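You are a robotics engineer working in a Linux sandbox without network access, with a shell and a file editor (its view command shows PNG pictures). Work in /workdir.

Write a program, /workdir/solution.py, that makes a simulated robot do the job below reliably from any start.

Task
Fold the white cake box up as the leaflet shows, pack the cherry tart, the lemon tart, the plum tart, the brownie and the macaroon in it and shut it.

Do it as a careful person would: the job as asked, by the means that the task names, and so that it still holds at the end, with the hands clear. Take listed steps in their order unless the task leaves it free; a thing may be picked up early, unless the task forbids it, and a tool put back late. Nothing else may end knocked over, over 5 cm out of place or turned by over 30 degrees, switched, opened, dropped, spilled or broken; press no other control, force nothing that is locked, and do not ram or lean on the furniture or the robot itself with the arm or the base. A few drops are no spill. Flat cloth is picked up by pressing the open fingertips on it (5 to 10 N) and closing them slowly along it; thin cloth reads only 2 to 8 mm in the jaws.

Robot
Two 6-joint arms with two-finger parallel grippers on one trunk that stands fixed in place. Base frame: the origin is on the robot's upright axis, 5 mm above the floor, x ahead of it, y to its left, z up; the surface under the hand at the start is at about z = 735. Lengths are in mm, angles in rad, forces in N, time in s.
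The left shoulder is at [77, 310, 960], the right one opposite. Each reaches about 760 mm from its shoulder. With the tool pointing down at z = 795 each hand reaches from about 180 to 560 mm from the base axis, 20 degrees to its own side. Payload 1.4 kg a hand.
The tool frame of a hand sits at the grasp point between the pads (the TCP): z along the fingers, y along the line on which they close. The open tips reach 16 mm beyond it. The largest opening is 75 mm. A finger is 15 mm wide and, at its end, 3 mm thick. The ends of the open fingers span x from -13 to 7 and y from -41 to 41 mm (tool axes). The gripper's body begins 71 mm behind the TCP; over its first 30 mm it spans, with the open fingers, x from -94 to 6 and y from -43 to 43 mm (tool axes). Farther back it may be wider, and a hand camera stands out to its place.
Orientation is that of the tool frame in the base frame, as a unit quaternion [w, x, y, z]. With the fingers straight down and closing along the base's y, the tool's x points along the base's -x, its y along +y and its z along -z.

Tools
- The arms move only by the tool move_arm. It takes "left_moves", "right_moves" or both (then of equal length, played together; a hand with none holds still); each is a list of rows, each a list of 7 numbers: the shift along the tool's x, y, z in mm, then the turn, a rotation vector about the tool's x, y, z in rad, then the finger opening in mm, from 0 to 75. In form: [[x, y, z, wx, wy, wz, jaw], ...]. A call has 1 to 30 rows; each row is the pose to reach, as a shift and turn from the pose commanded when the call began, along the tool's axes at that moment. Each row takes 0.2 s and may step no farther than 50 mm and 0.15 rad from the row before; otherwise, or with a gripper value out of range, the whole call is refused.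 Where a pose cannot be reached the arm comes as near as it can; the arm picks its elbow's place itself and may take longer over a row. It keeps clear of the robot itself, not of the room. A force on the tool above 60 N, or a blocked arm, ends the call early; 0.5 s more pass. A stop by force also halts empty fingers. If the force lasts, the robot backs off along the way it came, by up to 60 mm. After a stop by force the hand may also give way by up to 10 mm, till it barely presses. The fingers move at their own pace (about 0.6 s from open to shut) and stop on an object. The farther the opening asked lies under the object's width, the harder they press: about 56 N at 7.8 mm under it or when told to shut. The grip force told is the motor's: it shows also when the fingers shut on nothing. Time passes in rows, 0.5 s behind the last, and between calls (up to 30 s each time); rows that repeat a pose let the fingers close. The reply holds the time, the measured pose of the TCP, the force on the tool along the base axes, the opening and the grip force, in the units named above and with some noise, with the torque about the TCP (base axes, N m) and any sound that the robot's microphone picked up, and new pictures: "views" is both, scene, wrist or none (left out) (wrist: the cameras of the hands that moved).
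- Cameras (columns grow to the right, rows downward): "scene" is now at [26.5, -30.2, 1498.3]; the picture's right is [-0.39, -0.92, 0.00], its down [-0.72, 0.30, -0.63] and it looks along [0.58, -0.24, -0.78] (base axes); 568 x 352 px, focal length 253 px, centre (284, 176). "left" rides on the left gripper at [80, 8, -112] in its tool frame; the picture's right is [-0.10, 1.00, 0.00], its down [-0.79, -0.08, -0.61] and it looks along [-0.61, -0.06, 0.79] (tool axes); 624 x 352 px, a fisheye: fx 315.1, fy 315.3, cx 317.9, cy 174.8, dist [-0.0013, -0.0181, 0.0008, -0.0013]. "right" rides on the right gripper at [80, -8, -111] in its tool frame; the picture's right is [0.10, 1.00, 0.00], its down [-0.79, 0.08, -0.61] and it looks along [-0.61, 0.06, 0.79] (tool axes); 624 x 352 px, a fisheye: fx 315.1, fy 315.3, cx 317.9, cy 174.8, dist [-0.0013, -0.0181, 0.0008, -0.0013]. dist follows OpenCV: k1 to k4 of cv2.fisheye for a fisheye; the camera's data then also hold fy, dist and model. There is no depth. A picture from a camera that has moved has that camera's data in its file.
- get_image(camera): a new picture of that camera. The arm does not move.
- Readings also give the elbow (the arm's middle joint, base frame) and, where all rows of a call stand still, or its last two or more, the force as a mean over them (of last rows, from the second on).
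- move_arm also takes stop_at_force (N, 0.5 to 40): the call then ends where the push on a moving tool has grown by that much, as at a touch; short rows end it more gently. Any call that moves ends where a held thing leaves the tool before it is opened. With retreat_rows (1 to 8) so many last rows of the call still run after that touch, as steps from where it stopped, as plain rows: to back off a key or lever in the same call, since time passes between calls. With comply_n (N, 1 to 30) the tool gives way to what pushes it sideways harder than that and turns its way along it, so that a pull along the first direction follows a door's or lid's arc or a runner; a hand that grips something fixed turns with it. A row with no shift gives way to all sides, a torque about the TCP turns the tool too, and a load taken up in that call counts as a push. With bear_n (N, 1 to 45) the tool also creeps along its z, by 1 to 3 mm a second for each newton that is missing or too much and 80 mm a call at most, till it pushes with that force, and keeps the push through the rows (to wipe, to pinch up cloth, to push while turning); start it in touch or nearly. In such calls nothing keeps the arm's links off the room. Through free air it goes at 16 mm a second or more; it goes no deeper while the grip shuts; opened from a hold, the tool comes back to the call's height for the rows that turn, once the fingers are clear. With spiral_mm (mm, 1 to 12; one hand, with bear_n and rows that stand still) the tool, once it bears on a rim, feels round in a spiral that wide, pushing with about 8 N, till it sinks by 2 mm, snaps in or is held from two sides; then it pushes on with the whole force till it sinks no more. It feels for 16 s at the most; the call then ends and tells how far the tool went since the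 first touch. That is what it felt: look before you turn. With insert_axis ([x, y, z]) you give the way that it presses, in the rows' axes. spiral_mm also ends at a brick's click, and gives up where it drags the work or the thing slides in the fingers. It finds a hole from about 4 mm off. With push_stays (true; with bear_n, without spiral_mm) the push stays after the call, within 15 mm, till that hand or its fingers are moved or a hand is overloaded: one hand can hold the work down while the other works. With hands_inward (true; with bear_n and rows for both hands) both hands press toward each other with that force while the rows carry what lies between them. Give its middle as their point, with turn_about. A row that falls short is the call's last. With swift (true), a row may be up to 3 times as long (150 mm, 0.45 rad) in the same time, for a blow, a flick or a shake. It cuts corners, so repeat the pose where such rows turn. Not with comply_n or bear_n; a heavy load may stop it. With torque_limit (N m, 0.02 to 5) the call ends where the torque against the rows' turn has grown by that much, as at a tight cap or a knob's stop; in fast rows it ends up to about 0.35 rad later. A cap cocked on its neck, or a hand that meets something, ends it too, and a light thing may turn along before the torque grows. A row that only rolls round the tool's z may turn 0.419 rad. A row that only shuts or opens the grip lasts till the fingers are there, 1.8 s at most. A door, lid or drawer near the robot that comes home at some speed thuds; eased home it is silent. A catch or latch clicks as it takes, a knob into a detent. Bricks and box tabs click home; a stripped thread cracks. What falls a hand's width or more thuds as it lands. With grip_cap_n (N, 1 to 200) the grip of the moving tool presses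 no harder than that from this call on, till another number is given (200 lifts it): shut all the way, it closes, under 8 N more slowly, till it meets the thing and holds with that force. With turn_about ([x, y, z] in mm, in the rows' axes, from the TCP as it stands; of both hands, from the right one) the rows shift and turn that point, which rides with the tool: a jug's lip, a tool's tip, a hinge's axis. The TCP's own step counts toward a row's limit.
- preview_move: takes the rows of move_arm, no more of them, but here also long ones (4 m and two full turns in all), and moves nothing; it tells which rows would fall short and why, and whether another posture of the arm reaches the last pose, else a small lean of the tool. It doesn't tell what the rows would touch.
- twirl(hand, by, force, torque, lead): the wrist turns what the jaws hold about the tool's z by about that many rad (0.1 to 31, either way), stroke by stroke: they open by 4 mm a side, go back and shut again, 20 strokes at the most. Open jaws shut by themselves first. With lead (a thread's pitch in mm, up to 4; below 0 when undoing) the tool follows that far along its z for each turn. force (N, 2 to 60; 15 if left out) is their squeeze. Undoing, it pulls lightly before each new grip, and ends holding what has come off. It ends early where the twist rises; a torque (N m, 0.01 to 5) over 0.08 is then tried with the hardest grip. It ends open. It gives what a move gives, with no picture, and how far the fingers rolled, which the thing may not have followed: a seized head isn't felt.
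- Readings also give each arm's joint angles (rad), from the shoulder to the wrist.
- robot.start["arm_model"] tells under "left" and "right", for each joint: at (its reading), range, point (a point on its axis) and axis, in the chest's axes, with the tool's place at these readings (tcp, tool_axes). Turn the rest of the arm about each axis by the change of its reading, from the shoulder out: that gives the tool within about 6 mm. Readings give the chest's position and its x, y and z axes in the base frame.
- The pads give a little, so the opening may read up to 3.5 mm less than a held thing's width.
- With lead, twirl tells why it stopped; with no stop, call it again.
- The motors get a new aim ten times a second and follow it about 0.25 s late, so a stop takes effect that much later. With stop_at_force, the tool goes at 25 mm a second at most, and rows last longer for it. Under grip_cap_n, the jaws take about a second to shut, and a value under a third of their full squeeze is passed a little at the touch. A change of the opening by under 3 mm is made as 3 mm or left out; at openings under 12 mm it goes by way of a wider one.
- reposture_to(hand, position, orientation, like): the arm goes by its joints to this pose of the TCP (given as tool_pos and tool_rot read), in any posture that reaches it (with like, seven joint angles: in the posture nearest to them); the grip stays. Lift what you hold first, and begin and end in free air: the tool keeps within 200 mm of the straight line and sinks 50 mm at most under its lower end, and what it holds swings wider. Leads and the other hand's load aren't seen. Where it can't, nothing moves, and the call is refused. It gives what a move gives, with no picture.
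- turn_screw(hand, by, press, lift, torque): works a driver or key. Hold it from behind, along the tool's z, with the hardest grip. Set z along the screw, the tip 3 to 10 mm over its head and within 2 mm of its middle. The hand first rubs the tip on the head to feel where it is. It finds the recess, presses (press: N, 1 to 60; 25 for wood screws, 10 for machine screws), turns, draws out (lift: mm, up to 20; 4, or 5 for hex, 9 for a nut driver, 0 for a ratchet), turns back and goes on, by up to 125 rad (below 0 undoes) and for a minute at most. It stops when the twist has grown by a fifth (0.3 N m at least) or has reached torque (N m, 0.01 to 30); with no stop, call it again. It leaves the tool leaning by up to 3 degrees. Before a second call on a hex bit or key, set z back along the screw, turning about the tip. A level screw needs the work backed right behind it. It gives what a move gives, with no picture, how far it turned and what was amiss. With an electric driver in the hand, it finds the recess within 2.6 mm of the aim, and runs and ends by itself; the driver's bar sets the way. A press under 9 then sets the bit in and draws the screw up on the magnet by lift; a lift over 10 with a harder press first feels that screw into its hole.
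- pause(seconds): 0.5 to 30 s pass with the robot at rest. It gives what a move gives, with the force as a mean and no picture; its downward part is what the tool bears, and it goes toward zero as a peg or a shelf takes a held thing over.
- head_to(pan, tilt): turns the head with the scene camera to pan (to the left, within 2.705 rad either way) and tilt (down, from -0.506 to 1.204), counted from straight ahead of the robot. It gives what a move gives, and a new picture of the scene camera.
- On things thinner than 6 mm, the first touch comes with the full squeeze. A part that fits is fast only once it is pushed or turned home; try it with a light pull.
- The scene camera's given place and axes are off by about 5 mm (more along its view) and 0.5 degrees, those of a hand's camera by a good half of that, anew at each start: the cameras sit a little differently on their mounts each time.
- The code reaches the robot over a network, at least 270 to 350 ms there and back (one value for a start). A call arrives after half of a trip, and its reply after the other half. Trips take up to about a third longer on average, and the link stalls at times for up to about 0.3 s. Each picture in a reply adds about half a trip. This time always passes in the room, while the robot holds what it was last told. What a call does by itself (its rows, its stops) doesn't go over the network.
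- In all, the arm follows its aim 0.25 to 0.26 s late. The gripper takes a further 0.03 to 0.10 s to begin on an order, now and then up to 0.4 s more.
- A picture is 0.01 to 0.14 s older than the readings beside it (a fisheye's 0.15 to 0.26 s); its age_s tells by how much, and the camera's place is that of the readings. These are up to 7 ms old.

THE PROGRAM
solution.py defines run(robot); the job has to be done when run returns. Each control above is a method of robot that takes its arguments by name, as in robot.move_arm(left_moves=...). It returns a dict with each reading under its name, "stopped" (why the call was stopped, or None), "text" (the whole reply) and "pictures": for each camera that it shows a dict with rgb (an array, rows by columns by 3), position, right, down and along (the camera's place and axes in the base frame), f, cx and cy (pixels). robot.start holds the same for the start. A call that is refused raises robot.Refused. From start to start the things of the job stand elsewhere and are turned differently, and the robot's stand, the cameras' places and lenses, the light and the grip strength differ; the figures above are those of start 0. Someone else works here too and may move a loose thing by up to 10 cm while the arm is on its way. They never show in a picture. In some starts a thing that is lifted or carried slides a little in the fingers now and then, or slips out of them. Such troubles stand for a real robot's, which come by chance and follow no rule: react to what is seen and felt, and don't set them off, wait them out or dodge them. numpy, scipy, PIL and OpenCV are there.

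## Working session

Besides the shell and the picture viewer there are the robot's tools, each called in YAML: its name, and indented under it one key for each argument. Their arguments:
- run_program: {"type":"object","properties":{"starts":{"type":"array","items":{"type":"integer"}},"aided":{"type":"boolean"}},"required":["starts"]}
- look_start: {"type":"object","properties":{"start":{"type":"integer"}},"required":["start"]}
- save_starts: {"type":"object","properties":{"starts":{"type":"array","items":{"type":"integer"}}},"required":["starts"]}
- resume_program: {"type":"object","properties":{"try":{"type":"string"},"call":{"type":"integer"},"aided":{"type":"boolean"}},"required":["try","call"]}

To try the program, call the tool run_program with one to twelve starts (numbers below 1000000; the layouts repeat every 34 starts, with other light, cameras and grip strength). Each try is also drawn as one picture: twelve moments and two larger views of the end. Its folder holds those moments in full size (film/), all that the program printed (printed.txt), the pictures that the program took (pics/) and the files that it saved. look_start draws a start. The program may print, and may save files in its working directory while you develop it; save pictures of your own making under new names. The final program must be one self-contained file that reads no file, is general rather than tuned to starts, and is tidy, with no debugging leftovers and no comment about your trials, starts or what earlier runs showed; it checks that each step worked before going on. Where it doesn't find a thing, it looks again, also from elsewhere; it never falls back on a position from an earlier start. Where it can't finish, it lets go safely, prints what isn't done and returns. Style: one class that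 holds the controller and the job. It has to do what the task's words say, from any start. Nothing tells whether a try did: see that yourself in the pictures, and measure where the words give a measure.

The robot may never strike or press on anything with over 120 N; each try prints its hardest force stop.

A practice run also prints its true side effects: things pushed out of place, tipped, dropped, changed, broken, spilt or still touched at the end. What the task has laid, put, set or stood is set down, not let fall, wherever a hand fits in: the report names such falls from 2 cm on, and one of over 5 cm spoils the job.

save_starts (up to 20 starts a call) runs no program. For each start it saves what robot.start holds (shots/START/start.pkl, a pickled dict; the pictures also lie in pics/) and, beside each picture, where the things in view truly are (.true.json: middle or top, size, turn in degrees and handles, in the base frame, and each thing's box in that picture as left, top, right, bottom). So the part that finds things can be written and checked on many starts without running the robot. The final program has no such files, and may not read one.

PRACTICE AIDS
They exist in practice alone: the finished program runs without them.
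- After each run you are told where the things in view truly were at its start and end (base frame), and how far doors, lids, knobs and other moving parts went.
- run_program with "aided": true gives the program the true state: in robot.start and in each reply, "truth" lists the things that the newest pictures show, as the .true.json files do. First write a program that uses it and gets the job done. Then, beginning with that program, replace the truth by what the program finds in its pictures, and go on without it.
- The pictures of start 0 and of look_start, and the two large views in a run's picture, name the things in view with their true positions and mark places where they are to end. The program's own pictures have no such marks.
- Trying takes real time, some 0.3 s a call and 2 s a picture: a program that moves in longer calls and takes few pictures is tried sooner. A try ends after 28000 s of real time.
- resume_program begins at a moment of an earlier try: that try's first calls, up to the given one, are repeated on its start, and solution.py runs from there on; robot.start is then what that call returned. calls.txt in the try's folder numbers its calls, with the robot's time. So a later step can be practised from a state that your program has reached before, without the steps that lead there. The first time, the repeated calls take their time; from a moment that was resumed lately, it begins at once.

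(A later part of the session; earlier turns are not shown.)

```bash
cd /workdir && cat dev/p0_head.py
```

```text
"""Folds the cake box as its leaflet shows, packs the five pastries in it and shuts it.

Lengths are in mm and poses are 4x4 matrices. The box frame has its origin on the table under the
middle of the box's floor, u towards the box's right side, v towards its back and z up.
"""
import re
from collections import namedtuple
from contextlib import suppress
from functools import partial
from itertools import product

import cv2
import numpy as np
from scipy.spatial import ConvexHull
from scipy.spatial.distance import cdist
from scipy.spatial.transform import Rotation

HANDS = ('left', 'right')
OTHER = {'left': 'right', 'right': 'left'}
UP = np.array([0., 0., 1.])


def rotation(vector):
    return cv2.Rodrigues(np.asarray(vector, float))[0]


def rotvec(matrix):
    return Rotation.from_matrix(matrix).as_rotvec()


def unit(v):
    v = np.asarray(v, float)
    return v / (np.linalg.norm(v, axis=-1, keepdims=True) + 1e-12)


def about(axis, degrees):
    return rotation(unit(axis) * np.radians(degrees))


def pose(R=np.eye(3), p=(0, 0, 0)):
    M = np.eye(4)
    M[:3, :3], M[:3, 3] = R, p
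    return M


def inverse(M):
    return pose(M[:3, :3].T, -M[:3, :3].T @ M[:3, 3])


def apply(M, points):
    return np.asarray(points, float) @ M[:3, :3].T + M[:3, 3]


def nudged(M, twist):
    """The pose shifted by twist[:3] and turned on the spot by twist[3:]."""
    return pose(rotation(twist[3:]) @ M[:3, :3], M[:3, 3] + twist[:3])


def gap(A, B):
    """The twist that nudges pose A into pose B."""
    return np.r_[B[:3, 3] - A[:3, 3], rotvec(B[:3, :3] @ A[:3, :3].T)]


def inside(polygon, points):
    a = np.asarray(polygon, float)
    b = np.roll(a, -1, 0)
    x, y = points[:, 0, None], points[:, 1, None]
    cross = (b[:, 0] - a[:, 0]) * (y - a[:, 1]) / (b[:, 1] - a[:, 1] + 1e-12) + a[:, 0]
    return (((a[:, 1] > y) != (b[:, 1] > y)) & (x < cross)).sum(1) % 2 == 1


def project(picture, points):
    """Pixels of points that are given in the camera's own frame."""
    x, y, z = points[..., 0], points[..., 1], points[..., 2]
    if picture.get('model') == 'fisheye':
        r = np.hypot(x, y) + 1e-9
        angle = np.arctan2(r, z)
        scale = angle * np.polyval([*picture['dist'][::-1], 1], np.minimum(angle, 1.4) ** 2) / r
    else:
        scale = 1 / np.maximum(z, 1.)
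    return np.stack([picture['cx'] + picture['f'] * scale * x,
                     picture['cy'] + picture.get('fy', picture['f']) * scale * y], -1)


def rays(picture, pixels):
    """Unit rays through pixels, in the camera's own frame."""
    pixels = np.asarray(pixels, float)
    x = (pixels[..., 0] - picture['cx']) / picture['f']
    y = (pixels[..., 1] - picture['cy']) / picture.get('fy', picture['f'])
    if picture.get('model') != 'fisheye':
        return unit(np.stack([x, y, np.ones_like(x)], -1))
    angle = r = np.hypot(x, y) + 1e-9
    for _ in range(6):
        angle = r / np.polyval([*picture['dist'][::-1], 1], angle ** 2)
    return np.stack([np.sin(angle) * x / r, np.sin(angle) * y / r, np.cos(angle)], -1)


def sample(image, pixels):
    pixels = np.asarray(pixels, np.float32)
    return cv2.remap(image, pixels[..., 0], pixels[..., 1], cv2.INTER_LINEAR, borderMode=cv2.BORDER_REPLICATE)


def corners(low, high):
    return np.array([[x, y, z] for x in (low[0], high[0]) for y in (low[1], high[1]) for z in (low[2], high[2])], float)


def filled(vertices):
    """Points along the edges of a convex body."""
    pairs = np.unique(np.sort(ConvexHull(vertices).simplices[:, [[0, 1], [1, 2], [2, 0]]].reshape(-1, 2)), axis=0)
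    return np.unique(np.vstack([np.linspace(a, b, int(np.linalg.norm(b - a) / 18) + 2) for a, b in vertices[pairs]]), axis=0)


def finer(path, parts):
    """The path with each leg cut into parts."""
    path = np.array(path, float)
    return np.vstack([path[:1], *np.linspace(path[:-1], path[1:], parts + 1, axis=1)[:, 1:]])


def polar(radius, degrees):
    return radius * np.array([np.cos(np.radians(degrees)), np.sin(np.radians(degrees))])


def wrapped(radians):
    return (radians + np.pi) % (2 * np.pi) - np.pi


# A grid of places (x, y) on and around the table, CELL apart.
CELL = 4.
GRID = np.stack(np.meshgrid(np.arange(0, 1100, CELL), np.arange(-900, 760, CELL), indexing='ij'), -1)


def cells(points):
    """Column and row of places in the grid."""
    return (np.asarray(points)[..., 1::-1] - GRID[0, 0, ::-1]) / CELL


def disc(radius):
    return cv2.getStructuringElement(cv2.MORPH_ELLIPSE, (2 * radius + 1,) * 2)


def grown(mask, radius):
    return cv2.dilate(mask.astype(np.uint8), disc(radius)) > 0


def opened(mask, radius):
    return grown(~grown(~mask, radius), radius)


def depth(mask):
    """For each cell of the grid how far it lies inside the mask."""
    inner, outer = (cv2.distanceTransform(part.astype(np.uint8), cv2.DIST_L2, 5) for part in (mask, ~mask))
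    return CELL * (inner - outer)


def largest_patch(mask):
    count, labels = cv2.connectedComponents(mask.astype(np.uint8))
    return mask & (labels == np.bincount(labels.ravel(), mask.ravel(), count).argmax())


def convex(mask):
    if not mask.any():
        return mask
    return cv2.fillConvexPoly(mask.astype(np.uint8), cv2.convexHull(np.argwhere(mask)[:, ::-1].astype(np.int32)), 1) > 0


def beyond_edge(score):
    """The cells beyond the straight line that cuts the most negative score off the near side of the grid."""
    def cut(degrees):
        steps = ((GRID @ polar(1, degrees) + 900) / CELL).astype(int)
        total = np.cumsum(np.bincount(steps.ravel(), score.ravel()))
        return total.min(), steps > total.argmin()

    return min(map(cut, range(-50, 51)), key=lambda option: option[0])[1]


def blank_panels():
    """name: (parent, point on the crease, direction away from the crease, outline), on the flat blank."""
    def both(half):
        return half + [(-u, v) for u, v in half[::-1]]

    panels = {
        'floor': (None, None, None, both([(96.5, -86.5), (96.5, 86.5)])),
        'front': ('floor', (0, -86.5), (0, -1), both([(97.7, -127.7), (97.7, -86.5)])),
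        'top': ('front', (0, -127.7), (0, -1), both([(93.7, -134.5), (93.7, -127.7)])),
        'inner': ('top', (0, -134.5), (0, -1), both([(37.5, -173.4), (37.5, -176.1), (72, -176.1), (72, -173.4),
                                                     (91.7, -173.4), (93, -134.5)])),
        'back': ('floor', (0, 86.5), (0, 1), both([(96.5, 86.5), (96.5, 127.5)])),
        'lid': ('back', (0, 127.5), (0, 1), both([(92.3, 127.5), (92.3, 290.5)])),
        'flap': ('lid', (0, 290.5), (0, 1), both([(86.2, 290.5), (75.2, 323.5)]))}
    for name, s in (('R', 1), ('L', -1)):
        def mirrored(points):
            return [(s * u, v) for u, v in points][::s]

        panels['side' + name] = ('floor', (s * 96.5, 0), (s, 0), mirrored(
            [(96.5, -83.2), (137.5, -83.2), (137.5, 83.2), (96.5, 83.2)]))
        panels['fear' + name] = ('side' + name, (s * 117, -83.2), (0, -1), mirrored(
            [(99.8, -135.3), (124.3, -135.3), (135.4, -117.5), (135.4, -83.2), (99.8, -83.2)]))
        panels['bear' + name] = ('side' + name, (s * 117, 83.2), (0, 1), mirrored(
            [(99.5, 83.2), (135.4, 83.2), (135.4, 112.7), (124.3, 130.8), (99.5, 130.8)]))
        panels['wing' + name] = ('lid', (s * 92.3, 209), (s, 0), mirrored(
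            [(92.3, 132), (102, 135.8), (111, 145.2), (118.3, 155.8), (124.8, 170), (124.8, 271), (92.3, 284)]))
    return panels


CARD = 3.
PANELS = blank_panels()
NAMES = list(PANELS)
LENGTH = {name: ((np.array(outline) - point) @ away).max() for name, (_, point, away, outline) in PANELS.items() if point}
LENGTH['inner'] = 39.
SLOTS = [[(s * 36.5, -77.6), (s * 72.8, -77.6), (s * 72.8, -81.4), (s * 36.5, -81.4)][::s] for s in (1, -1)]


def turned_body(*rings, sides=16):
    """Points round a body, from its rings (radius, height)."""
    return np.array([[*polar(radius, (k + .5) * 360 / sides), z] for radius, z in rings for k in range(sides)])


# For each pastry its width, the height at which to grip it, the steps in which to shut the jaws on it, its body
# and the part of it that shows its own colour.
Pastry = namedtuple('Pastry', 'width waist step body face')
TART = Pastry(46, 10, .8, turned_body((19, 0), (23, 20)), turned_body((17, 20)))
PASTRIES = {'cherry tart': TART, 'lemon tart': TART, 'plum tart': TART,
            'brownie': Pastry(40, 11, .8, *[turned_body((28, 0), (28, 24), sides=4)] * 2),
            'macaroon': Pastry(42, 6, .4, *[turned_body((20, 0), (21, 6), (18, 16), (10, 23), (1, 25))] * 2)}

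# The thickness of their board, the height at which they are carried, and places (u, v) for them in the box.
BOARD, CARRY = 12., 62.
BERTHS = [(-49, 38), (-49, -32), (49, 38), (49, -32), (0, 3), (0, 44), (0, -38), (-56, 3), (56, 3)]

# A pastry farther than FAR from both shoulders is hard to reach; the board is then drawn nearer by NUDGE.
FAR, NUDGE = 670., np.array([-36., 0, 0])

# Colours against the white card's, as logarithms of red to green, green to blue and brightness: means and spreads.
COLOURS = {'cherry tart': ((1.1, 0, -1.2), (.3, .27, .35)),
           'lemon tart': ((.19, 1.2, -.5), (.06, .27, .35)),
           'plum tart': ((.48, -.4, -1.1), (.15, .25, .35)),
           'brownie': ((.25, .1, -1.15), (.05, .06, .35)),
           'macaroon': ((.13, .24, -.1), (.045, .05, .3)),
           'crust': ((.23, .48, -.4), (.05, .1, .35)),
           'board': ((.29, .33, -.75), (.055, .09, .35)),
           'table': ((-.25, .1, -.7), (.12, .08, .45)),
           'grey': ((0, 0, -.5), (.04, .05, .7))}
IN_GLARE = {'cherry tart': ('plum tart', 'brownie'), 'plum tart': ('brownie',), 'lemon tart': ('macaroon',)}

# The right arm at zero angles, from the chest; the left one is its mirror image.
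AXIS_POINTS = np.array([[60, -300, 0], [80, -300, 0], [80, -300, 264], [20, -300, 509], [20, -300, 583],
                        [20, -300, 583]], float)
AXES = np.array([[0, 0, 1], [0, 1, 0], [0, 1, 0], [0, 1, 0], [1, 0, 0], [0, 1, 0]], float)
TOOL = pose(about([1, 0, 0], -90), [64, -133.7, 583])
MIRROR = {'right': np.eye(4), 'left': np.diag([1., -1, 1, 1])}
SHOULDER = {hand: apply(MIRROR[hand], AXIS_POINTS[0]) for hand in HANDS}
SPAN = np.array([[-2.58, -1.53, .3, -1.535, .04, -2.055], [3.01, 2.05, 3.05, 1.535, 3.1, 2.055]])
STIFFNESS = np.array([68, 68, 68, 8.5, 8.5, 8.5]) * 1000
MOST_GIVE = .35
JOINT_LAG = np.array([.005, .011, .010, .008, .008, .008])

# In the tool frame: one finger with the jaws shut, the rest of the hand, and the end of the fingers.
FINGER = np.array([[6.5, 0, 16], [6.5, 2.5, 16], [-5.5, 0, 16], [-5.5, 2.5, 16], [7, 0, -66], [7, 25, -66],
                   [7, 25, -50], [7, 8, -12], [-56, 0, -36], [-56, 20, -40], [-94, 0, -55], [-94, 25, -55]], float)
BODY = [corners((-94, -45, -100), (7, 45, -62)), corners((-78, -34, -190), (-10, 34, -100)),
        corners((-10, -22, -126), (95, 22, -98))]
FILLED = [filled(part) for part in [FINGER] + BODY]
TIP = np.array([.5, 0, 16])

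# A waypoint: true pose, jaw opening, the push to exert there (force and moment) and speed in mm a second.
Way = namedtuple('Way', 'pose jaw push speed', defaults=(None, np.zeros(6), None))

# How a hand stands to a crease: which way round, where along it, and how far it leans to its camera's side.
Stance = namedtuple('Stance', 'hand flip along pitch')

# How a hand presses on the card: where in the box frame, with what heading, and how far it leans to its camera's side.
Hold = namedtuple('Hold', 'hand u v heading pitch')

# How a hand holds a pastry: the place of its foot, the way the fingers point, how far they lean and fall short of its middle,
# and the height at which they grip it.
Grasp = namedtuple('Grasp', 'x y z heading pitch short waist')

# A stroke presses this hard (N) and rolls the hand from HEEL to TILT. A crease keeps the share SET of what it was bent
# beyond FLEX. A flap counts as flat below FLAT, and its edge slides on a finger beyond STEEP (degrees).
PRESS, HEEL, TILT, SET, FLEX, FLAT, STEEP = 24., -5.5, 32., .62, 14., 8., 96.

# For each kind of flap the angle to bend it to, the angle at which it should rest afterwards, and the least that will do.
FOLDS = {'side': (163, 84, 75), 'top': (135, 52, 52), 'front': (84, 26, 26), 'wing': (165, 87, 83), 'flap': (112, 48, 48)}

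# Angles and spreads of the creases that the locked front wall holds.
LOCKED = {'front': (89, 1), 'top': (88, 1), 'inner': (91, 1), 'sideR': (88.5, 1), 'sideL': (88.5, 1), 'fearR': (90, 1), 'fearL': (90, 1)}

# Angles from which to start looking for a panel that hangs on another one of unknown angle.
GUESSES = {'inner': (0, 30, 57, 99), 'lid': (0, 15, 30, 45, 60, 95)}

# Room to spare for a hand: no more than AMPLE is looked for, and with less than ENOUGH the box is moved.
AMPLE, ENOUGH = 20., 4.

# Where the hands wait, and the place of the box (x, y, yaw) at which both arms reach best round it.
PARKED = {hand: Way(pose(np.diag([-1., 1, -1]), [250, y, 1000]), 75.) for hand, y in zip(HANDS, (480, -480))}
WORKPLACE = np.array([415, -75, np.radians(185)])

# A step of the job and the creases that it bends: plan() gives its room and how the hands stand, do() takes the latter.
Step = namedtuple('Step', 'what creases plan do')

# Layout of the filter's state: the box's pose, each arm's joint offsets and remaining pose error,
# the scene camera's pose error and the angles of the creases (degrees).
BOX, PLACE = slice(0, 6), [0, 1, 5]
OFFSETS = {'left': slice(6, 12), 'right': slice(18, 24)}
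SLACK = {'left': slice(12, 18), 'right': slice(24, 30), 'scene': slice(30, 36)}
CREASE = {name: 35 + i for i, name in enumerate(NAMES) if i}
SLACK_SD = np.array([1.5, 1.5, 1.5, .006, .006, .006])


class Trouble(Exception):
    """A step that could not be done."""
```

```bash
cd /workdir && cat dev/p1_arm.py dev/p8_job.py dev/dbg.py; cat dev/mac.py dev/sm.sh dev/nt.sh
```

```text
class CakeBoxPacker:
    def __init__(self, robot):
        self.robot = robot
        self.reading = dict(robot.start)
        self.chest = np.array([0, 0, robot.start['chest position'][2]])
        self.mount = {hand: np.zeros(3) for hand in HANDS}
        self.x = np.zeros(35 + len(NAMES))
        offsets = [.015, .025, .025, .035, .035, .05]
        self.P = np.diag(np.r_[[300, 300, 12, .001, .001, 2], offsets, SLACK_SD, offsets, SLACK_SD,
                               [5, 5, 7, .009, .009, .009], [.01] * (len(NAMES) - 1)] ** 2)
        self.x[[*PLACE, 2]] = *WORKPLACE, 740.
        self.aim, self.goal = {}, {}
        for hand in HANDS:
            self.aim[hand], self.goal[hand] = self.joints(hand), Way(self.tool(hand), 75.)
        self.rims = self.rim_points()
        self.skin = self.skin_points()
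        self.hulls = [ConvexHull(part).equations for part in [FINGER] + BODY]
        self.scenery = {}
        self.table = self.free = np.full(GRID.shape[:2], 100, np.float32)
        self.calibrated, self.adrift = set(), set()
        self.board = np.zeros(GRID.shape[:2], bool)
        self.white, self.loose, self.packed = {}, {}, {}
        self.clicks = self.failures = 0
        self.slippery = False

    # ------------------------------------------------------------------ kinematics

    def forward(self, hand, q):
        """The tool's pose at these joint angles, the Jacobian, and a point on each joint's axis."""
        R, t = np.eye(3), self.chest
        points, axes = np.empty((6, 3)), np.empty((6, 3))
        for i in range(6):
            points[i], axes[i] = R @ AXIS_POINTS[i] + t, R @ AXES[i]
            R = R @ rotation(AXES[i] * q[i])
            t = points[i] - R @ AXIS_POINTS[i]
        mirror = MIRROR[hand]
        tool = mirror @ pose(R, t) @ TOOL @ mirror
        points, axes = apply(mirror, points), apply(mirror, axes) * mirror[1, 1]
        return tool, np.vstack([np.cross(axes, tool[:3, 3] - points).T, axes.T]), points

    def solve(self, hand, target, leeway=0.):
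        """The joint readings that truly put the tool at the target; None if there are none."""
        M = MIRROR[hand] @ nudged(target, -self.x[SLACK[hand]]) @ MIRROR[hand] @ inverse(TOOL)
        wrist = apply(M, AXIS_POINTS[5]) - self.chest - AXIS_POINTS[0]
        swing = np.arctan2(wrist[1], wrist[0])
        R = rotation(-swing * UP) @ M[:3, :3]
        pitch, bend, roll = np.arctan2(R[0, 1], R[2, 1]), np.arccos(np.clip(R[1, 1], -1, 1)), np.arctan2(R[1, 0], -R[1, 2])
        pitch = (pitch + np.pi / 2) % (2 * np.pi) - np.pi / 2
        out, up = np.hypot(*wrist[:2]) - 20 - 74 * np.sin(pitch), wrist[2] - 74 * np.cos(pitch)
        upper, fore, kink = 264., np.hypot(60, 245), np.arctan2(60, 245)
        cosine = (out ** 2 + up ** 2 - upper ** 2 - fore ** 2) / (2 * upper * fore)
        if abs(cosine) > 1:
            return None
        elbow = np.arccos(cosine)
        shoulder = np.arctan2(out, up) - np.arctan2(fore * np.sin(elbow), upper + fore * cosine)
        q = np.array([swing, shoulder, elbow + kink, pitch - shoulder - elbow - kink, bend, roll]) - self.x[OFFSETS[hand]]
        return q if np.all((q > SPAN[0] - leeway) & (q < SPAN[1] + leeway)) else None

    def joints(self, hand):
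        return np.delete(self.reading[hand + '_joint angles'], 2)

    def read_tool(self, hand):
        return pose(self.forward(hand, self.joints(hand))[0][:3, :3], self.reading[hand + '_tool_pos'])

    def tool(self, hand, x=None):
        """Where the tool truly is, as far as the filter knows."""
        x = self.x if x is None else x
        q = self.joints(hand)
        bent = gap(self.forward(hand, q)[0], self.forward(hand, q + x[OFFSETS[hand]])[0])
        return nudged(nudged(self.read_tool(hand), bent), x[SLACK[hand]])

    # ------------------------------------------------------------------ motion

    def call(self, name, **arguments):
        before = {hand: self.read_tool(hand) for hand in HANDS}
        reply = getattr(self.robot, name)(**arguments)
        self.reading.update(reply)
        self.clicks += sum(line.count('click') for line in reply['text'].splitlines() if line.startswith('heard'))
        for hand in HANDS:
            moved = gap(before[hand], self.read_tool(hand))
            keep = np.exp(-np.linalg.norm(moved[:3]) / 200 - np.linalg.norm(moved[3:]))
            part = SLACK[hand]
            self.x[part] *= keep
            self.P[part] *= keep
            self.P[:, part] *= keep
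            self.P[part, part] += np.diag((1 - keep ** 2) * SLACK_SD ** 2)
        return reply

    def rows(self, hand, ways, speed):
        """Waypoints cut into steps of one row each."""
        rows, here = [], self.goal[hand]
        for way in ways:
            way = way._replace(jaw=here.jaw if way.jaw is None else way.jaw)
            twist, stride = gap(here.pose, way.pose), .2 * (way.speed or speed)
            count = int(np.ceil(max(np.linalg.norm(twist[:3]) / min(stride, 40), np.abs(way.push - here.push)[:3].max() / 8,
                                    np.linalg.norm(twist[3:]) / min(.12, stride / 120), 1)))
            rows += [Way(nudged(here.pose, twist * share), way.jaw, here.push + (way.push - here.push) * share)
                     for share in np.arange(1, count + 1) / count]
            here = way
        return rows

    def give(self, hand, q, push):
        """How far the soft joints give under a push."""
        return push @ self.forward(hand, q)[1] / STIFFNESS if push.any() else np.zeros(6)

    def sprung(self, hand, q, push):
        """The command under which the joints rest at q and exert the push, or as much of it as they may."""
        give = self.give(hand, q, push)
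        return q + give * MOST_GIVE / max(MOST_GIVE, *np.abs(give))

    def aims(self, hand, rows):
        """The joint angles to command for the rows, each joint led by its friction."""
        aims, at, lead = [], self.joints(hand), 0.
        for row in rows:
            q = self.solve(hand, row.pose, leeway=.1)
            if q is None:
                raise Trouble(f'the {hand} arm cannot reach a pose')
            want = np.clip((q - at) / .003, -1, 1)
            lead = np.where(np.abs(want) > .1, want, .6 * lead)
            at = np.clip(at, q + (lead - 1) * JOINT_LAG, q + (lead + 1) * JOINT_LAG)
            aims.append(self.sprung(hand, q, row.push) + lead * JOINT_LAG)
        return np.clip(aims, SPAN[0] + .004, SPAN[1] - .004)

    def move(self, speed=200., hold=0, views=None, grip=None, slips=4, **ways):
        """Takes one or both hands through their waypoints, and holds the last for some rows.

        The robot stops when the card slides out of a grip; the move is then taken up again, so many times at most.
        """
        rows = {hand: self.rows(hand, way, speed) for hand, way in ways.items()}
        count = max(map(len, rows.values())) + hold
        rows = {hand: own + own[-1:] * (count - len(own)) for hand, own in rows.items()}
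        aims = {hand: np.vstack([self.aim[hand], self.aims(hand, own)]) for hand, own in rows.items()}
        poses = {hand: [self.forward(hand, q)[0] for q in own] for hand, own in aims.items()}
        places = [0.]
        for k in range(count):
            size = np.max([np.linalg.norm(gap(own[k], own[k + 1]).reshape(2, 3), axis=1) / [48, .144] for own in poses.values()])
            places += list(np.linspace(k, k + 1, int(size) + 2)[1:])
        for first in range(1, len(places), 30):
            part = places[first:first + 30]
            arguments = {'views': views} if views and part[-1] == count else {}
            if grip:
                arguments['grip_cap_n'] = grip
            sent = {hand: np.transpose([np.interp(part, range(count + 1), own) for own in aims[hand].T]) for hand in rows}
            for hand in rows:
                back = inverse(self.forward(hand, self.aim[hand])[0])
                moves = [back @ self.forward(hand, q)[0] for q in sent[hand]]
                arguments[hand + '_moves'] = [[*map(float, M[:3, 3]), *map(float, rotvec(M[:3, :3])),
                                               float(rows[hand][int(np.ceil(place)) - 1].jaw)] for M, place in zip(moves, part)]
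            reply = self.call('move_arm', **arguments)
            for hand in rows:
                self.aim[hand], self.goal[hand] = sent[hand][-1], rows[hand][int(np.ceil(part[-1])) - 1]
            if reply['stopped'] or 'out of reach' in reply['text']:
                rest = {hand: [way] for hand, way in self.goal.items() if way.push.any()}
                for hand in HANDS if reply['stopped'] else rows:
                    self.aim[hand], self.goal[hand] = self.joints(hand), Way(self.tool(hand), self.goal[hand].jaw)
                    self.adrift.add(hand)
                slip = re.search(r'row (\d+).*left the tool', reply['stopped'] or '')
                if not (slip and slips):
                    raise Trouble(f"a move ended early ({reply['stopped'] or 'out of reach'})")
                done = min(int(part[int(slip[1]) - 1]), count - 1)
                return self.move(speed, 0, views, grip, slips - 1, **rest | {hand: own[done:] for hand, own in rows.items()})
        return reply

    # ------------------------------------------------------------------ keeping clear

    @staticmethod
    def skin_points():
        """Points all over the flat blank, for each panel."""
        skin = {}
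        for name, (_, _, _, outline) in PANELS.items():
            low, high = np.min(outline, 0) + .5, np.max(outline, 0) - .5
            grid = np.stack(np.meshgrid(*(np.linspace(a, b, int((b - a) / 11) + 2) for a, b in zip(low, high))), -1)
            grid = grid.reshape(-1, 2)[inside(outline, grid.reshape(-1, 2))]
            skin[name] = np.c_[grid, np.full(len(grid), CARD / 2)]
        return skin

    def box_points(self, x=None):
        box = self.box(x)
        return np.vstack([apply(box @ M, self.skin[name]) for name, M in self.panel_poses(x).items()])

    def arm_points(self, hand, way=None):
        """Points all over a hand and points along its arm's links: as they are now, or at a waypoint."""
        q = self.joints(hand) if way is None else self.solve(hand, way.pose, leeway=.1)
        tool, _, joints = self.forward(hand, q + self.x[OFFSETS[hand]])
        finger = FILLED[0] + [0, (way or self.goal[hand]).jaw / 2, 0]
        return (apply(tool, np.vstack([finger, finger * [1, -1, 1], *FILLED[1:]])),
                np.linspace(joints[1:4], joints[2:5], 6).reshape(-1, 3))

    def off_trunk(self, hand, way):
        """How far from the trunk the hand is commanded at a waypoint."""
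        q = self.solve(hand, way.pose, leeway=.1)
        if q is None:
            return -1000.
        x, y, z = (apply(self.forward(hand, self.sprung(hand, q, way.push))[0], np.vstack(self.hand_parts(way.jaw))) - self.chest).T
        return np.max([x - 178, np.minimum(z + 50, x - 110), np.abs(y) - 470], 0).min()

    def clearance(self, hand, way, points, other=None):
        """How far a hand and its arm stay from the points, the trunk and the other arm (at a waypoint, if given)."""
        to_trunk = self.off_trunk(hand, way)
        if to_trunk < -100:
            return to_trunk
        other_parts, other_links = self.arm_points(OTHER[hand], other)
        local = apply(inverse(way.pose), np.vstack([points, other_parts]))
        local = local[np.abs(local - [0, 0, -87]).max(1) < 170]
        finger = np.c_[local[:, 0], np.abs(local[:, 1]) - way.jaw / 2, local[:, 2]]
        room = [(own @ hull[:, :3].T + hull[:, 3]).max(1).min(initial=60)
                for own, hull in zip([finger] + [local] * len(BODY), self.hulls)]
        parts, links = self.arm_points(hand, way)
        high = points[points[:, 2] > links[:, 2].min() - 110]
        room += [cdist(links, high).min(initial=110) - 50, cdist(links, other_links).min() - 100,
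                 cdist(links, other_parts).min() - 55, cdist(parts, other_links).min() - 55]
        return min(to_trunk, *room)

    def ease(self, hand, way):
        """How far a waypoint lies inside the arm's reach, roughly in mm."""
        q = self.solve(hand, way.pose)
        if q is None:
            return -1000.
        both = np.array([q, self.sprung(hand, q, way.push)])
        to_stretch = 516 * (1 - np.cos((both[:, 2].min() - .24) / 2))
        to_stops = np.minimum(both - SPAN[0], SPAN[1] - both) - [.03, .03, .03, .03, .08, .03]
        return min(1.5 * (to_stretch - 2), 300 * to_stops.min(), 23 + 130 * (MOST_GIVE - np.abs(self.give(hand, q, way.push)).max()))

    def room(self, hand, ways, points, other=None):
        """The least ease and clearance along waypoints, and table under the fingertips where they press down.

        The other hand is taken to be parked, or at the waypoint given.
        """
        least = 1000.
        for way in ways:
            least = min(least, self.ease(hand, way))
            if way.push[2] < -10:
                tips = apply(way.pose, TIP + np.outer([-.5, .5], [0, way.jaw, 0]))
                least = min(least, sample(self.table, cells(tips)[None]).min())
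            if least < 0:
                return least
        for way in ways:
            least = min(least, self.clearance(hand, way, points, other or PARKED[OTHER[hand]]))
            if least < 0:
                break
        return least

    def roomiest(self, options, room):
        """The first option with ample room (a later one after failures), else the one with the most: its room and itself."""
        best, ample = (-1000., None), 0
        for option in options:
            own = room(option)
            if own > min(best[0], AMPLE):
                best = (own, option)
            ample += own > AMPLE
            if ample > self.failures:
                break
        return best

    def obstacles(self, box=True):
        points = np.vstack([np.zeros((0, 3)), *self.scenery.values(), *([self.box_points(), self.contents()] if box else [])])
        return points[points[:, 2] > self.x[2] + 6]

    def lifted(self, hand, M, height):
        """The pose raised, and drawn in towards the shoulder as far as its reach needs."""
        inward = unit((SHOULDER[hand] - M[:3, 3]) * [1, 1, 0])
        for shift in (0, 1, -1, 2, -2, 3, 4, 6):
            raised = pose(p=height * (UP + shift * inward / 8)) @ M
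            if not height or self.ease(hand, Way(raised)) > 0:
                return raised
        return None

    def route(self, hand, target, jaw):
        """Waypoints up, across and down to the target that keep as clear of everything as can be."""
        here, points, routes = self.goal[hand], self.obstacles(), []
        for level in self.x[2] + np.array([45, 90, 140, 200, 260, 320]):
            ends = [self.lifted(hand, M, max(0., level - M[2, 3])) for M in (here.pose, target)]
            a, b = (None if M is None else self.solve(hand, M, leeway=.1) for M in ends)
            if a is None or b is None:
                continue
< truncated lines 277-300 >
..., 3].tolist(), like=np.insert(self.aim[hand], 2, 0).tolist(),
                          orientation=np.roll(Rotation.from_matrix(tool[:3, :3]).as_quat(), 1).tolist())
                self.adrift.remove(hand)

    @staticmethod
    def downward(hand, point, roll=0., lean=0.):
        """Axes of a hand over a point: its camera turned by roll from the shoulder's side, its fingers leaning away."""
        out = unit((point - SHOULDER[hand]) * [1, 1, 0])
        across = np.cross(UP, out)
        return about(across, -lean) @ about(UP, roll) @ np.array([-out, across, -UP]).T

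    def vantage(self, hand, point, distance, rolls=(0, 40, -40, 80, -80)):
        """A clear pose from which the hand's camera sees the point, just above the fingertips."""
        points = self.obstacles()
        for lean in (0, 15, -15, 30, 45, 58):
            for roll in rolls:
                R = self.downward(hand, point, roll, lean)
                M = pose(R, point - R @ ([80, 0, -112] + distance * unit([-.52, 0, 1])))
                if self.room(hand, [Way(M, 75.)], points) > 12:
                    return M
        raise Trouble(f'the {hand} camera cannot be brought to look at a place')

    # ------------------------------------------------------------------ the job

    def steps(self):
        def flap(what, name):
            return Step(what, [name], partial(self.flap_stance, name), partial(self.fold_flap, name))

        def ear(what, name):
            return Step(f'fold the {what} ear in', [PANELS[name][0], name], partial(self.ear_stances, name), partial(self.fold_ear, name))

        def side(what, pick):
            return Step(what, ['sideR', 'sideL'], partial(self.side_stance, pick), lambda choice: self.fold_flap(*choice))

        return [side('fold one side up', max), side('fold the other side up', min),
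                ear('right back', 'bearR'), ear('left back', 'bearL'), ear('right front', 'fearR'), ear('left front', 'fearL'),
                flap('crease the top of the front wall', 'top'), flap('fold the front wall up', 'front'),
                Step('roll the inner wall over and lock its tabs', ['front', 'inner'], self.roll_stances, self.double_wall),
                flap('fold the right wing in', 'wingR'), flap('fold the left wing in', 'wingL'), flap('fold the flap in', 'flap'),
                Step('fold the back wall up', ['back'], self.raise_stances, self.raise_back),
                Step('bring the box to where it can be shut', [], self.shut_stances, lambda _: None),
                *(Step(f'pack the {kind}', [], partial(self.pack_stances, kind), partial(self.pack, kind)) for kind in PASTRIES),
                Step('shut the lid', ['back', 'lid', 'flap'], self.shut_stances, self.shut)]

    def let_go(self):
        """Takes both hands off the work and parks them. Returns those that could not be parked."""
        hands = sorted(HANDS, key=lambda each: np.linalg.norm(self.goal[each].push[:3]))
        for hand in hands * 3:
            if hand in hands:
                with suppress(Trouble, self.robot.Refused):
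                    self.lift_off(hand)
                    hands.remove(hand)
        return hands

    def look_again(self, creases):
        """Finds how the box is after a failure: from the head while no arm hides it, then from one hand after the other."""
        with suppress(Trouble):
            self.see(self.call('get_image', camera='scene'), *creases)
        for hand in sorted(self.calibrated or ['right'], reverse=self.failures % 2):
            with suppress(Trouble):
                return self.see(self.travel(hand, self.vantage(hand, self.x[:3], 290), 75., hold=2, views='both'), *creases)
            self.park(hand)
        raise Trouble('the box is not seen as it should be')

    def attempt(self, steps):
        """Does the first of the steps, with further tries if it fails. Tells whether it is done."""
        for self.failures in range(4):
            try:
                if self.failures:
                    self.look_again(steps[0].creases)
                steps[0].do(self.make_room(steps))
                return True
            except (Trouble, self.robot.Refused) as trouble:
                self.failed(steps[0].what, trouble)
        return False

    def failed(self, what, trouble):
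        print(f'A try to {what} failed: {trouble}.')
        self.let_go()

    def work(self):
        try:
            self.survey()
        except (Trouble, self.robot.Refused) as trouble:
            print(f'Nothing is done: {trouble}.')
        else:
            try:
                self.draw_board()
            except (Trouble, self.robot.Refused) as trouble:
                self.failed('draw the board nearer', trouble)
            steps = self.steps()
            while steps and self.attempt(steps):
                steps.pop(0)
            print(f'Not done: {", ".join(step.what for step in steps)}.' if steps else 'The box is folded, packed and shut.')
        for hand in self.let_go():
            print(f'The {hand} hand could not be parked.')
import pickle, time, sys, copy, traceback
np.set_printoptions(precision=1,suppress=True,linewidth=220)
TN={'right front ear':'fearR','left front ear':'fearL','right back ear':'bearR','left back ear':'bearL','right side':'sideR','left side':'sideL','front wall':'front','wall top':'top','inner wall':'inner','back wall':'back','lid':'lid','lid flap':'flap','right lid wing':'wingR','left lid wing':'wingL'}
def FAKE(s): return type(s.robot).__name__=='Fake'
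def short(c):
    if isinstance(c,Stance): return f'{c.hand[0]}{c.flip:+d}/{c.along:.0f}/{c.pitch}'
    if callable(c): return c.__name__[:5]
    if isinstance(c,(tuple,list)): return '('+' '.join(map(short,c))+')'
    return f'{c:.0f}' if isinstance(c,float) else str(c)
class Dev(CakeBoxPacker):
    def __init__(s,robot):
        s.log=[]; s.truth={}; s.tt={}; s.ncall=0; s.lines=[]; s.left=None
        super().__init__(robot)
        if 'STATE' in globals():
            import base64,zlib; st=pickle.loads(zlib.decompress(base64.b64decode(STATE))); s.__dict__.update(st); s.goal={h:Way(*g) for h,g in s.goal.items()}; s.reading.update(robot.start if not FAKE(s) else {})
        s.rims=s.rim_points(s.clicks>1); s.note(robot.start); s.log.append(('start',robot.start,None))
    def say(s,*a):
        s.lines.append(f'{s.ncall:3d} '+' '.join(map(str,a)))
    def state(s):
        d={k:copy.deepcopy(v) if k not in('table','free','scenery','board') else v for k,v in s.__dict__.items() if k not in('robot','log','rims','skin','hulls','goal','reading','lines')}
        d['goal']={h:tuple(g) for h,g in s.goal.items()}; d['reading']={k:v for k,v in s.reading.items() if k not in('pictures','truth','text')}; return d
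    def note(s,r):
        for t in r.get('truth',[]):
            n=t['name'].replace('white cake box ',''); n=TN.get(n,n); s.truth[n]=t; s.tt[n]=s.ncall
    def call(s,name,**a):
        pre=s.state(); r=super().call(name,**a); s.ncall+=1; s.note(r)
        stack=[f.name for f in traceback.extract_stack()[:-1] if f.name not in('move','call','travel','<lambda>')]
        s.log.append((name,r,dict(pre=pre,n=s.ncall,args=a,tag='/'.join(stack[-3:]))))
        for l in r['text'].split('\n'):
            if ('reach' in l or 'heard' in l) and not r['stopped']: s.say('!!',l[:150],stack[-1])
        if r['stopped']: s.say('!!',r['stopped'][:75],stack[-1])
        return r
    def errors(s):
        b=s.truth.get('white cake box'); out=''
        if s.tt.get('white cake box')==s.ncall:
            e=s.x[:3]+[0,0,1.5]-b['centre']; y=np.degrees(wrapped(s.x[5]-np.radians(b['yaw'])))
            if abs(e).max()>4.5 or abs(y)>1.5 or b['tilt']: out+=f" ERR box{e} {y:.1f} t{b['tilt']}"
        for n in NAMES[1:]:
            if s.tt.get(n)==s.ncall and abs(s.truth[n]['now']-s.angle(n))>(5 if n not in('top','inner') else 8): out+=f" ERR {n} {s.angle(n):.0f}/{s.truth[n]['now']:.0f}"
        return out
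    def see(s,reply,*changed,**kw):
        if FAKE(s):
            if s.angle('inner')>70: s.clicks=2
            if changed in(('back','lid'),('lid',)): s.loosen(back=(88,1),lid=(93,1))
            if changed==('lid','flap') and s.angle('lid')>70: s.loosen(flap=(90,1))
            return np.ones((2,len(NAMES)))*30
        s.log[-1][2]['see']=(s.x.copy(),s.P.copy(),changed,dict(s.mount)); was=s.x[PLACE]
        t=super().see(reply,*changed,**kw); d=s.x[PLACE]-was; d[2]=np.degrees(d[2]); e=s.errors(); q=t[0].sum()/t[1].sum()
        if changed or e or q<.72 or abs(d).max()>5: s.say('  see',f'{q:.2f}',*(f'{n}={s.angle(n):.0f}' for n in changed),f'moved {d}' if abs(d).max()>3 else '',e)
        return t
    def bend(s,name,st,*a):
        r=super().bend(name,st,*a); s.say(f"  bend {name} plan {r[0]:.0f} jaw {s.goal[st.hand].jaw:.0f} w {s.reading[st.hand+'_gripper_width']:.0f} g {s.reading[st.hand+'_grasp_force']}"); return r
    def prise(s,name,st,*a):
        r=super().prise(name,st,*a); s.say(f"  bend {name} plan {r[0]:.0f} lift {s.reading[st.hand+'_gripper_width']:.0f} {s.reading[st.hand+'_grasp_force']}"); return r
    def unbend(s,h,*a):
        d=np.linalg.norm(gap(s.tool(h),s.goal[h].pose)[:2]); d>15 and s.say(f'  drift {d:.0f}'); return super().unbend(h,*a)
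    def level_on(s,h,make,axis):
        n=len(s.log); t=super().level_on(h,make,axis); s.say(f'  level {t:.1f} P{-make(0).push[2]:.0f}',','.join(f"{10*axis@r[h+'_moment']:.0f}" for _,r,_ in s.log[n:])); return t
    def find_fingertips(s,h,p):
        ok=super().find_fingertips(h,p); s.say('  tips',h,ok,s.mount[h]); return ok
    def make_room(s,steps):
        s.left=len(steps); t=time.process_time(); c=super().make_room(steps); s.say(steps[0].what.upper(),short(c),f'room {steps[0].plan()[0]:.0f} cpu {time.process_time()-t:.0f}'); return c
    def slide(s,target):
        s.say('SLIDE',s.x[PLACE]*[1,1,57.3],'->',target*[1,1,57.3]); super().slide(target)
    def drag(s,step):
        a=s.x[PLACE]; super().drag(step); s.say('DRAG',a*[1,1,57.3],'->',s.x[PLACE]*[1,1,57.3])
    def draw_board(s):
        if s.left: return
        a=GRID[s.board].mean(0); n=s.ncall; super().draw_board(); s.ncall>n and s.say('BOARD',a,'->',GRID[s.board].mean(0))
    def close_on(s,h,kind,way):
        n=s.ncall; super().close_on(h,kind,way); s.say('  grip',s.ncall-n,f'{s.goal[h].jaw:.1f}',s.reading[h+'_gripper_width'],s.reading[h+'_grasp_force'])
    def slide_grip(s,path):
        g,p=super().slide_grip(path); len(path)>2 and s.say('  grip',short(g),len(p),'of',len(path)); return g,p
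    def failed(s,step,t):
        s.say('FAIL',str(t)[:110],[f'{f.name}:{f.lineno}' for f in traceback.extract_tb(t.__traceback__)][1:]); s.let_go()
    def note_pastry(s,kind,place):
        super().note_pastry(kind,place); t=s.truth.get(kind)
        if t and s.tt[kind]==s.ncall and not FAKE(s) and s.ncall>8:
            e=place-[*t['centre'][:2],t['foot_top_z'][0],t['yaw']]; e[3]=(e[3]+45)%90-45 if kind=='brownie' else 0
            if abs(e[:3]).max()>18 or traceback.extract_stack()[-2].name=='find_near': s.say('  ',kind,'in' if kind in s.packed else 'at',place[:2].round(),'err',e.round(),'tilt',t['tilt'])
    def find_near(s,hand,reply,kind,place):
        if FAKE(s): return s.note_pastry(kind,place)
        super().find_near(hand,reply,kind,place)
    def find_pastries(s,view):
        if not(FAKE(s) and s.ncall>4): super().find_pastries(view)
    def survey(s):
        if 'STATE' not in globals(): super().survey()
    def steps(s): return super().steps()[-(s.left or 99):]
    def overlay(s,name,pic,x=None,k=2):
        x=s.x if x is None else x; mask=s.hidden(name,pic)
        im=cv2.resize(pic['rgb'],None,fx=k,fy=k,interpolation=cv2.INTER_CUBIC)
        cs,_=cv2.findContours(cv2.resize(mask.astype(np.uint8),None,fx=k,fy=k),cv2.RETR_LIST,cv2.CHAIN_APPROX_NONE); cv2.drawContours(im,cs,-1,(0,0,255),1)
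        idx,P,uv,n,w=s.view_of_rims(name,pic,mask,x)
        if len(idx):
            way,st=s.edges_near(s.whiteness(pic),mask,uv,n,3)
            for p,g in zip(uv,(st>.2)&(abs(way)<1.5)): cv2.circle(im,tuple(int(v) for v in (p+.5)*k),1,(0,255,0) if g else (255,0,0),-1)
        return im
    def save(s):
        open('notes.txt','w').write('\n'.join(s.lines)+'\n')
        if not FAKE(s): s.log.append(('end',{},dict(pre=s.state(),n=s.ncall+1))); pickle.dump(s.log,open('log.pkl','wb'))
def run(robot):
    s=getattr(robot,'Dev',Dev)(robot) if type(robot).__name__=='Fake' else Dev(robot)
    try: exp(s)
    except Exception as e: s.say('EXC',repr(e),[f'{f.name}:{f.lineno}' for f in traceback.extract_tb(e.__traceback__)][2:])
    s.say('END t',round(s.reading['t']),'cpu',round(time.process_time())); s.save(); return s
WATCH=('front','top','inner','fearR','fearL','sideR','sideL')
def rep(s,h,cr,*names):
    if FAKE(s) or not s.truth: return
    F=inverse(s.crease(cr)); T=F@s.tool(h); r=s.reading; w=r[h+'_gripper_width']; j=w/2+1.2
    s.say(sorted(apply(T,TIP+[[0,j,0],[0,-j,0]])[:,1:].round().astype(int).tolist()),round(np.degrees(np.arctan2(T[1,2],-T[2,2]))),'F',(F[:3,:3]@r[h+'_ft_force']).round(),'w',w,'g',r[h+'_grasp_force'],[round(s.truth[k]['now']) if s.tt.get(k)==s.ncall else '-' for k in names],s.truth['white cake box']['centre'],s.truth['white cake box']['tilt'],tab(s) if 'inner' in names else '')
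def tab(s):
    a=np.radians(np.cumsum([s.truth[k]['now'] for k in WATCH[:3]])); L=np.array([41.2,6.8,41.7]); return f'tab {-86.5-L@np.cos(a):.1f}/{1.5+L@np.sin(a):.1f}'
"""mac.py pattern: grips of pastries"""
import sys; sys.path.insert(0,'/workdir/dev')
from ov import *
for run in runs(sys.argv[1]):
    L=load(run)
    for i,(nm,r,e) in enumerate(L):
        if e and e.get('args',{}).get('grip_cap_n')==2.5:
            s,r,e=at(L,e['n']); h='left' if 'left_moves' in e['args'] else 'right'
            T=s.tool(h); G=s.goal[h].pose; p=S.apply(T,S.TIP-5*S.UP); g=S.apply(G,S.TIP-5*S.UP)
            k=min(s.loose,key=lambda k:np.linalg.norm(s.loose[k][:2]-p[:2]))
            if len(sys.argv)>2 and sys.argv[2] not in k: continue
            t=s.truth.get(k); r2=L[i+1][1]
            print(run,e['n'],k,'tip-goal',(p-g).round(1),'tip-est',(p-s.loose[k][:3]).round(1),'level',round(s.loose[k][2]-s.x[2],1),'w',r[h+'_gripper_width'],'g',r[h+'_grasp_force'],'next',r2[h+'_gripper_width'],r2[h+'_grasp_force'],bool(r2['stopped']),t and t['size'])
#!/bin/bash
# sm.sh RUN : failures and stops of each start
for d in /workdir/runs/$1_start*; do echo "== ${d##*/}: slides $(grep -c 'SLIDE\|DRAG' $d/notes.txt)"; grep -E 'FAIL|EXC|END|!!' $d/notes.txt | grep -v 'held thing left' | sed 's/  */ /g' | cut -c1-${W:-170} | head -${N:-12}; cat $d/printed.txt | tail -1 | cut -c1-100; done
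#!/bin/bash
# compact notes: nt.sh RUN_START [from] [to]
r=${1%_*}; n=${1#*_}
sed -E 's/ ?ERR top [0-9\/]+ ERR inner [0-9\/]+//; s/ ?ERR box\[[^]]*\] -?[0-9.]+ t0//; s/  +/ /g; s/\[ /[/g' /workdir/runs/${r}_start$n/notes.txt | grep -vE '^ ?[0-9]+ see 0\.(7[2-9]|[89][0-9]) *$' | awk -v a=${2:-0} -v b=${3:-9999} '$1>=a && $1<=b' | cut -c1-${W:-170}
```

```bash
cd /workdir && python3 dev/mac.py '134*' macaroon | cut -c1-400; ls runs | tail -30; ls runs/134_start28
```

```text
134_start17 313 macaroon tip-goal [0.3 0.5 3.6] tip-est [-1.   0.8  7.3] level 12.0 w 42.0 g 0.0 next 40.9 0.4 False [42.0, 42.0, 25.0]
134_start17 314 macaroon tip-goal [0.3 0.3 3.6] tip-est [-1.   0.6  7.3] level 12.0 w 40.9 g 0.4 next 40.2 1.2 False [42.0, 42.0, 25.0]
134_start17 315 macaroon tip-goal [0.3 0.4 3.6] tip-est [-1.   0.7  7.3] level 12.0 w 40.2 g 1.2 next 41.3 0.0 False [42.0, 42.0, 25.0]
134_start17 316 macaroon tip-goal [0.3 0.1 3.7] tip-est [-1.1  0.4  7.4] level 12.0 w 41.3 g 0.0 next 39.9 2.4 False [42.0, 42.0, 25.0]
134_start17 317 macaroon tip-goal [0.3 0.4 3.6] tip-est [-1.   0.7  7.3] level 12.0 w 39.9 g 2.4 next 39.9 3.0 False [42.0, 42.0, 25.0]
134_start20 338 macaroon tip-goal [0.9 0.2 0.4] tip-est [ 2.4 -0.7  8.6] level 13.5 w 41.9 g 0.0 next 42.9 0.0 False [42.0, 42.0, 25.0]
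134_start20 339 macaroon tip-goal [0.9 0.2 0.4] tip-est [ 2.4 -0.7  8.6] level 13.5 w 42.9 g 0.0 next 40.6 2.4 False [42.0, 42.0, 25.0]
134_start20 340 macaroon tip-goal [0.9 0.2 0.4] tip-est [ 2.4 -0.7  8.6] level 13.5 w 40.6 g 2.4 next 40.6 2.5 False [42.0, 42.0, 25.0]
134_start21 290 macaroon tip-goal [ 0.9 -0.8  3. ] tip-est [ 0.6 -0.8  7.7] level 13.5 w 41.8 g 0.1 next 40.8 0.0 False [42.0, 42.0, 25.0]
134_start21 291 macaroon tip-goal [ 0.9 -0.7  3. ] tip-est [ 0.6 -0.7  7.7] level 13.5 w 40.8 g 0.0 next 41.8 0.1 False [42.0, 42.0, 25.0]
134_start21 292 macaroon tip-goal [ 0.8 -1.1  3. ] tip-est [ 0.5 -1.1  7.7] level 13.5 w 41.8 g 0.1 next 40.2 0.8 False [42.0, 42.0, 25.0]
134_start21 293 macaroon tip-goal [ 0.9 -0.7  3. ] tip-est [ 0.6 -0.7  7.7] level 13.5 w 40.2 g 0.8 next 39.6 2.1 False [42.0, 42.0, 25.0]
134_start21 294 macaroon tip-goal [ 0.9 -0.7  3. ] tip-est [ 0.6 -0.7  7.7] level 13.5 w 39.6 g 2.1 next 39.6 2.0 False [42.0, 42.0, 25.0]
134_start22 345 macaroon tip-goal [-0.2  2.1  0.7] tip-est [-1.   0.7  6.9] level 12.0 w 41.6 g 0.4 next 40.9 1.1 False [42.0, 42.0, 25.0]
134_start22 346 macaroon tip-goal [-0.1  1.8  0.8] tip-est [-0.9  0.4  7. ] level 12.0 w 40.9 g 1.1 next 42.0 0.2 False [42.0, 42.0, 25.0]
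134_start22 347 macaroon tip-goal [-0.3  2.1  0.7] tip-est [-1.1  0.7  6.9] level 12.0 w 42.0 g 0.2 next 40.3 2.6 False [42.0, 42.0, 25.0]
134_start22 348 macaroon tip-goal [-0.3  2.1  0.8] tip-est [-1.1  0.7  7. ] level 12.0 w 40.3 g 2.6 next 40.3 2.8 False [42.0, 42.0, 25.0]
134_start24 312 macaroon tip-goal [-2.3  2.2 -4.7] tip-est [-2.8  3.2  6.2] level 14.3 w 40.9 g 0.4 next 40.3 1.0 False [42.0, 42.0, 25.0]
134_start24 313 macaroon tip-goal [-2.3  1.9 -4.7] tip-est [-2.8  2.8  6.2] level 14.3 w 40.3 g 1.0 next 40.0 0.7 False [42.0, 42.0, 25.0]
134_start24 314 macaroon tip-goal [-2.3  1.9 -4.7] tip-est [-2.8  2.8  6.2] level 14.3 w 40.0 g 0.7 next 40.3 0.4 False [42.0, 42.0, 25.0]
134_start24 315 macaroon tip-goal [-2.3  1.9 -4.7] tip-est [-2.8  2.8  6.2] level 14.3 w 40.3 g 0.4 next 41.2 0.0 False [42.0, 42.0, 25.0]
134_start24 316 macaroon tip-goal [-2.3  1.9 -4.7] tip-est [-2.8  2.8  6.2] level 14.3 w 41.2 g 0.0 next 38.9 2.4 False [42.0, 42.0, 25.0]
134_start24 317 macaroon tip-goal [-2.3  1.9 -4.7] tip-est [-2.8  2.8  6.2] level 14.3 w 38.9 g 2.4 next 38.9 2.0 False [42.0, 42.0, 25.0]
134_start25 274 macaroon tip-goal [0.7 0.3 0.1] tip-est [1.7 1.8 9. ] level 11.8 w 41.0 g 0.0 next 40.5 0.6 False [42.0, 42.0, 25.0]
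134_start25 275 macaroon tip-goal [0.7 0.5 0.1] tip-est [1.7 2.  9. ] level 11.8 w 40.5 g 0.6 next 42.4 0.0 False [42.0, 42.0, 25.0]
134_start25 276 macaroon tip-goal [0.7 0.5 0.2] tip-est [1.7 2.  9.1] level 11.8 w 42.4 g 0.0 next 41.4 0.0 False [42.0, 42.0, 25.0]
134_start25 277 macaroon tip-goal [0.7 0.5 0.1] tip-est [1.7 2.  9. ] level 11.8 w 41.4 g 0.0 next 41.4 0.1 False [42.0, 42.0, 25.0]
134_start25 278 macaroon tip-goal [0.7 0.5 0.1] tip-est [1.7 2.  9. ] level 11.8 w 41.4 g 0.1 next 39.5 3.4 False [42.0, 42.0, 25.0]
134_start25 279 macaroon tip-goal [0.7 0.5 0.1] tip-est [1.7 2.  9. ] level 11.8 w 39.5 g 3.4 next 39.5 3.0 False [42.0, 42.0, 25.0]
134_start26 326 macaroon tip-goal [ 0.5 -0.1  0.9] tip-est [-1.9  1.4  4.5] level 12.0 w 41.9 g 0.0 next 41.0 0.0 False [42.0, 42.0, 25.0]
134_start26 327 macaroon tip-goal [ 0.1 -0.5  0.9] tip-est [-2.2  1.   4.5] level 12.0 w 41.0 g 0.0 next 40.1 0.4 False [42.0, 42.0, 25.0]
134_start26 328 macaroon tip-goal [ 0.2 -0.3  0.9] tip-est [-2.1  1.2  4.5] level 12.0 w 40.1 g 0.4 next 42.1 0.1 False [42.0, 42.0, 25.0]
134_start26 329 macaroon tip-goal [ 0.3 -0.2  0.9] tip-est [-2.   1.3  4.5] level 12.0 w 42.1 g 0.1 next 39.6 2.1 False [42.0, 42.0, 25.0]
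134_start26 330 macaroon tip-goal [ 0.3 -0.2  0.9] tip-est [-2.   1.3  4.5] level 12.0 w 39.6 g 2.1 next 39.6 2.2 False [42.0, 42.0, 25.0]
134_start28 375 macaroon tip-goal [-1.2  2.  -0.9] tip-est [-1.2  1.1  7.1] level 13.3 w 41.9 g 0.2 next 41.2 0.7 False [42.0, 42.0, 25.0]
134_start28 376 macaroon tip-goal [-1.3  1.7 -0.9] tip-est [-1.3  0.8  7.1] level 13.3 w 41.2 g 0.7 next 42.2 0.1 False [42.0, 42.0, 25.0]
134_start28 377 macaroon tip-goal [-1.2  2.  -0.9] tip-est [-1.2  1.1  7.1] level 13.3 w 42.2 g 0.1 next 40.3 1.5 False [42.0, 42.0, 25.0]
134_start28 378 macaroon tip-goal [-1.3  1.8 -0.9] tip-est [-1.3  0.9  7.1] level 13.3 w 40.3 g 1.5 next 39.7 2.2 False [42.0, 42.0, 25.0]
134_start28 379 macaroon tip-goal [-1.3  1.7 -0.9] tip-est [-1.3  0.8  7.1] level 13.3 w 39.7 g 2.2 next 39.7 2.1 False [42.0, 42.0, 25.0]
129_start36
130_start1
131_start10
131_start11
131_start12
131_start13
131_start15
131_start19
131_start3
131_start33
131_start34
131_start36
131_start41
131_start8
132_start11
133_start33
133_start34
133_start41
134_start17
134_start18
134_start20
134_start21
134_start22
134_start24
134_start25
134_start26
134_start28
134_start34
134_start67
134_start75
calls.txt
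film
film.png
log.pkl
notes.txt
pics
printed.txt
solution.py
```

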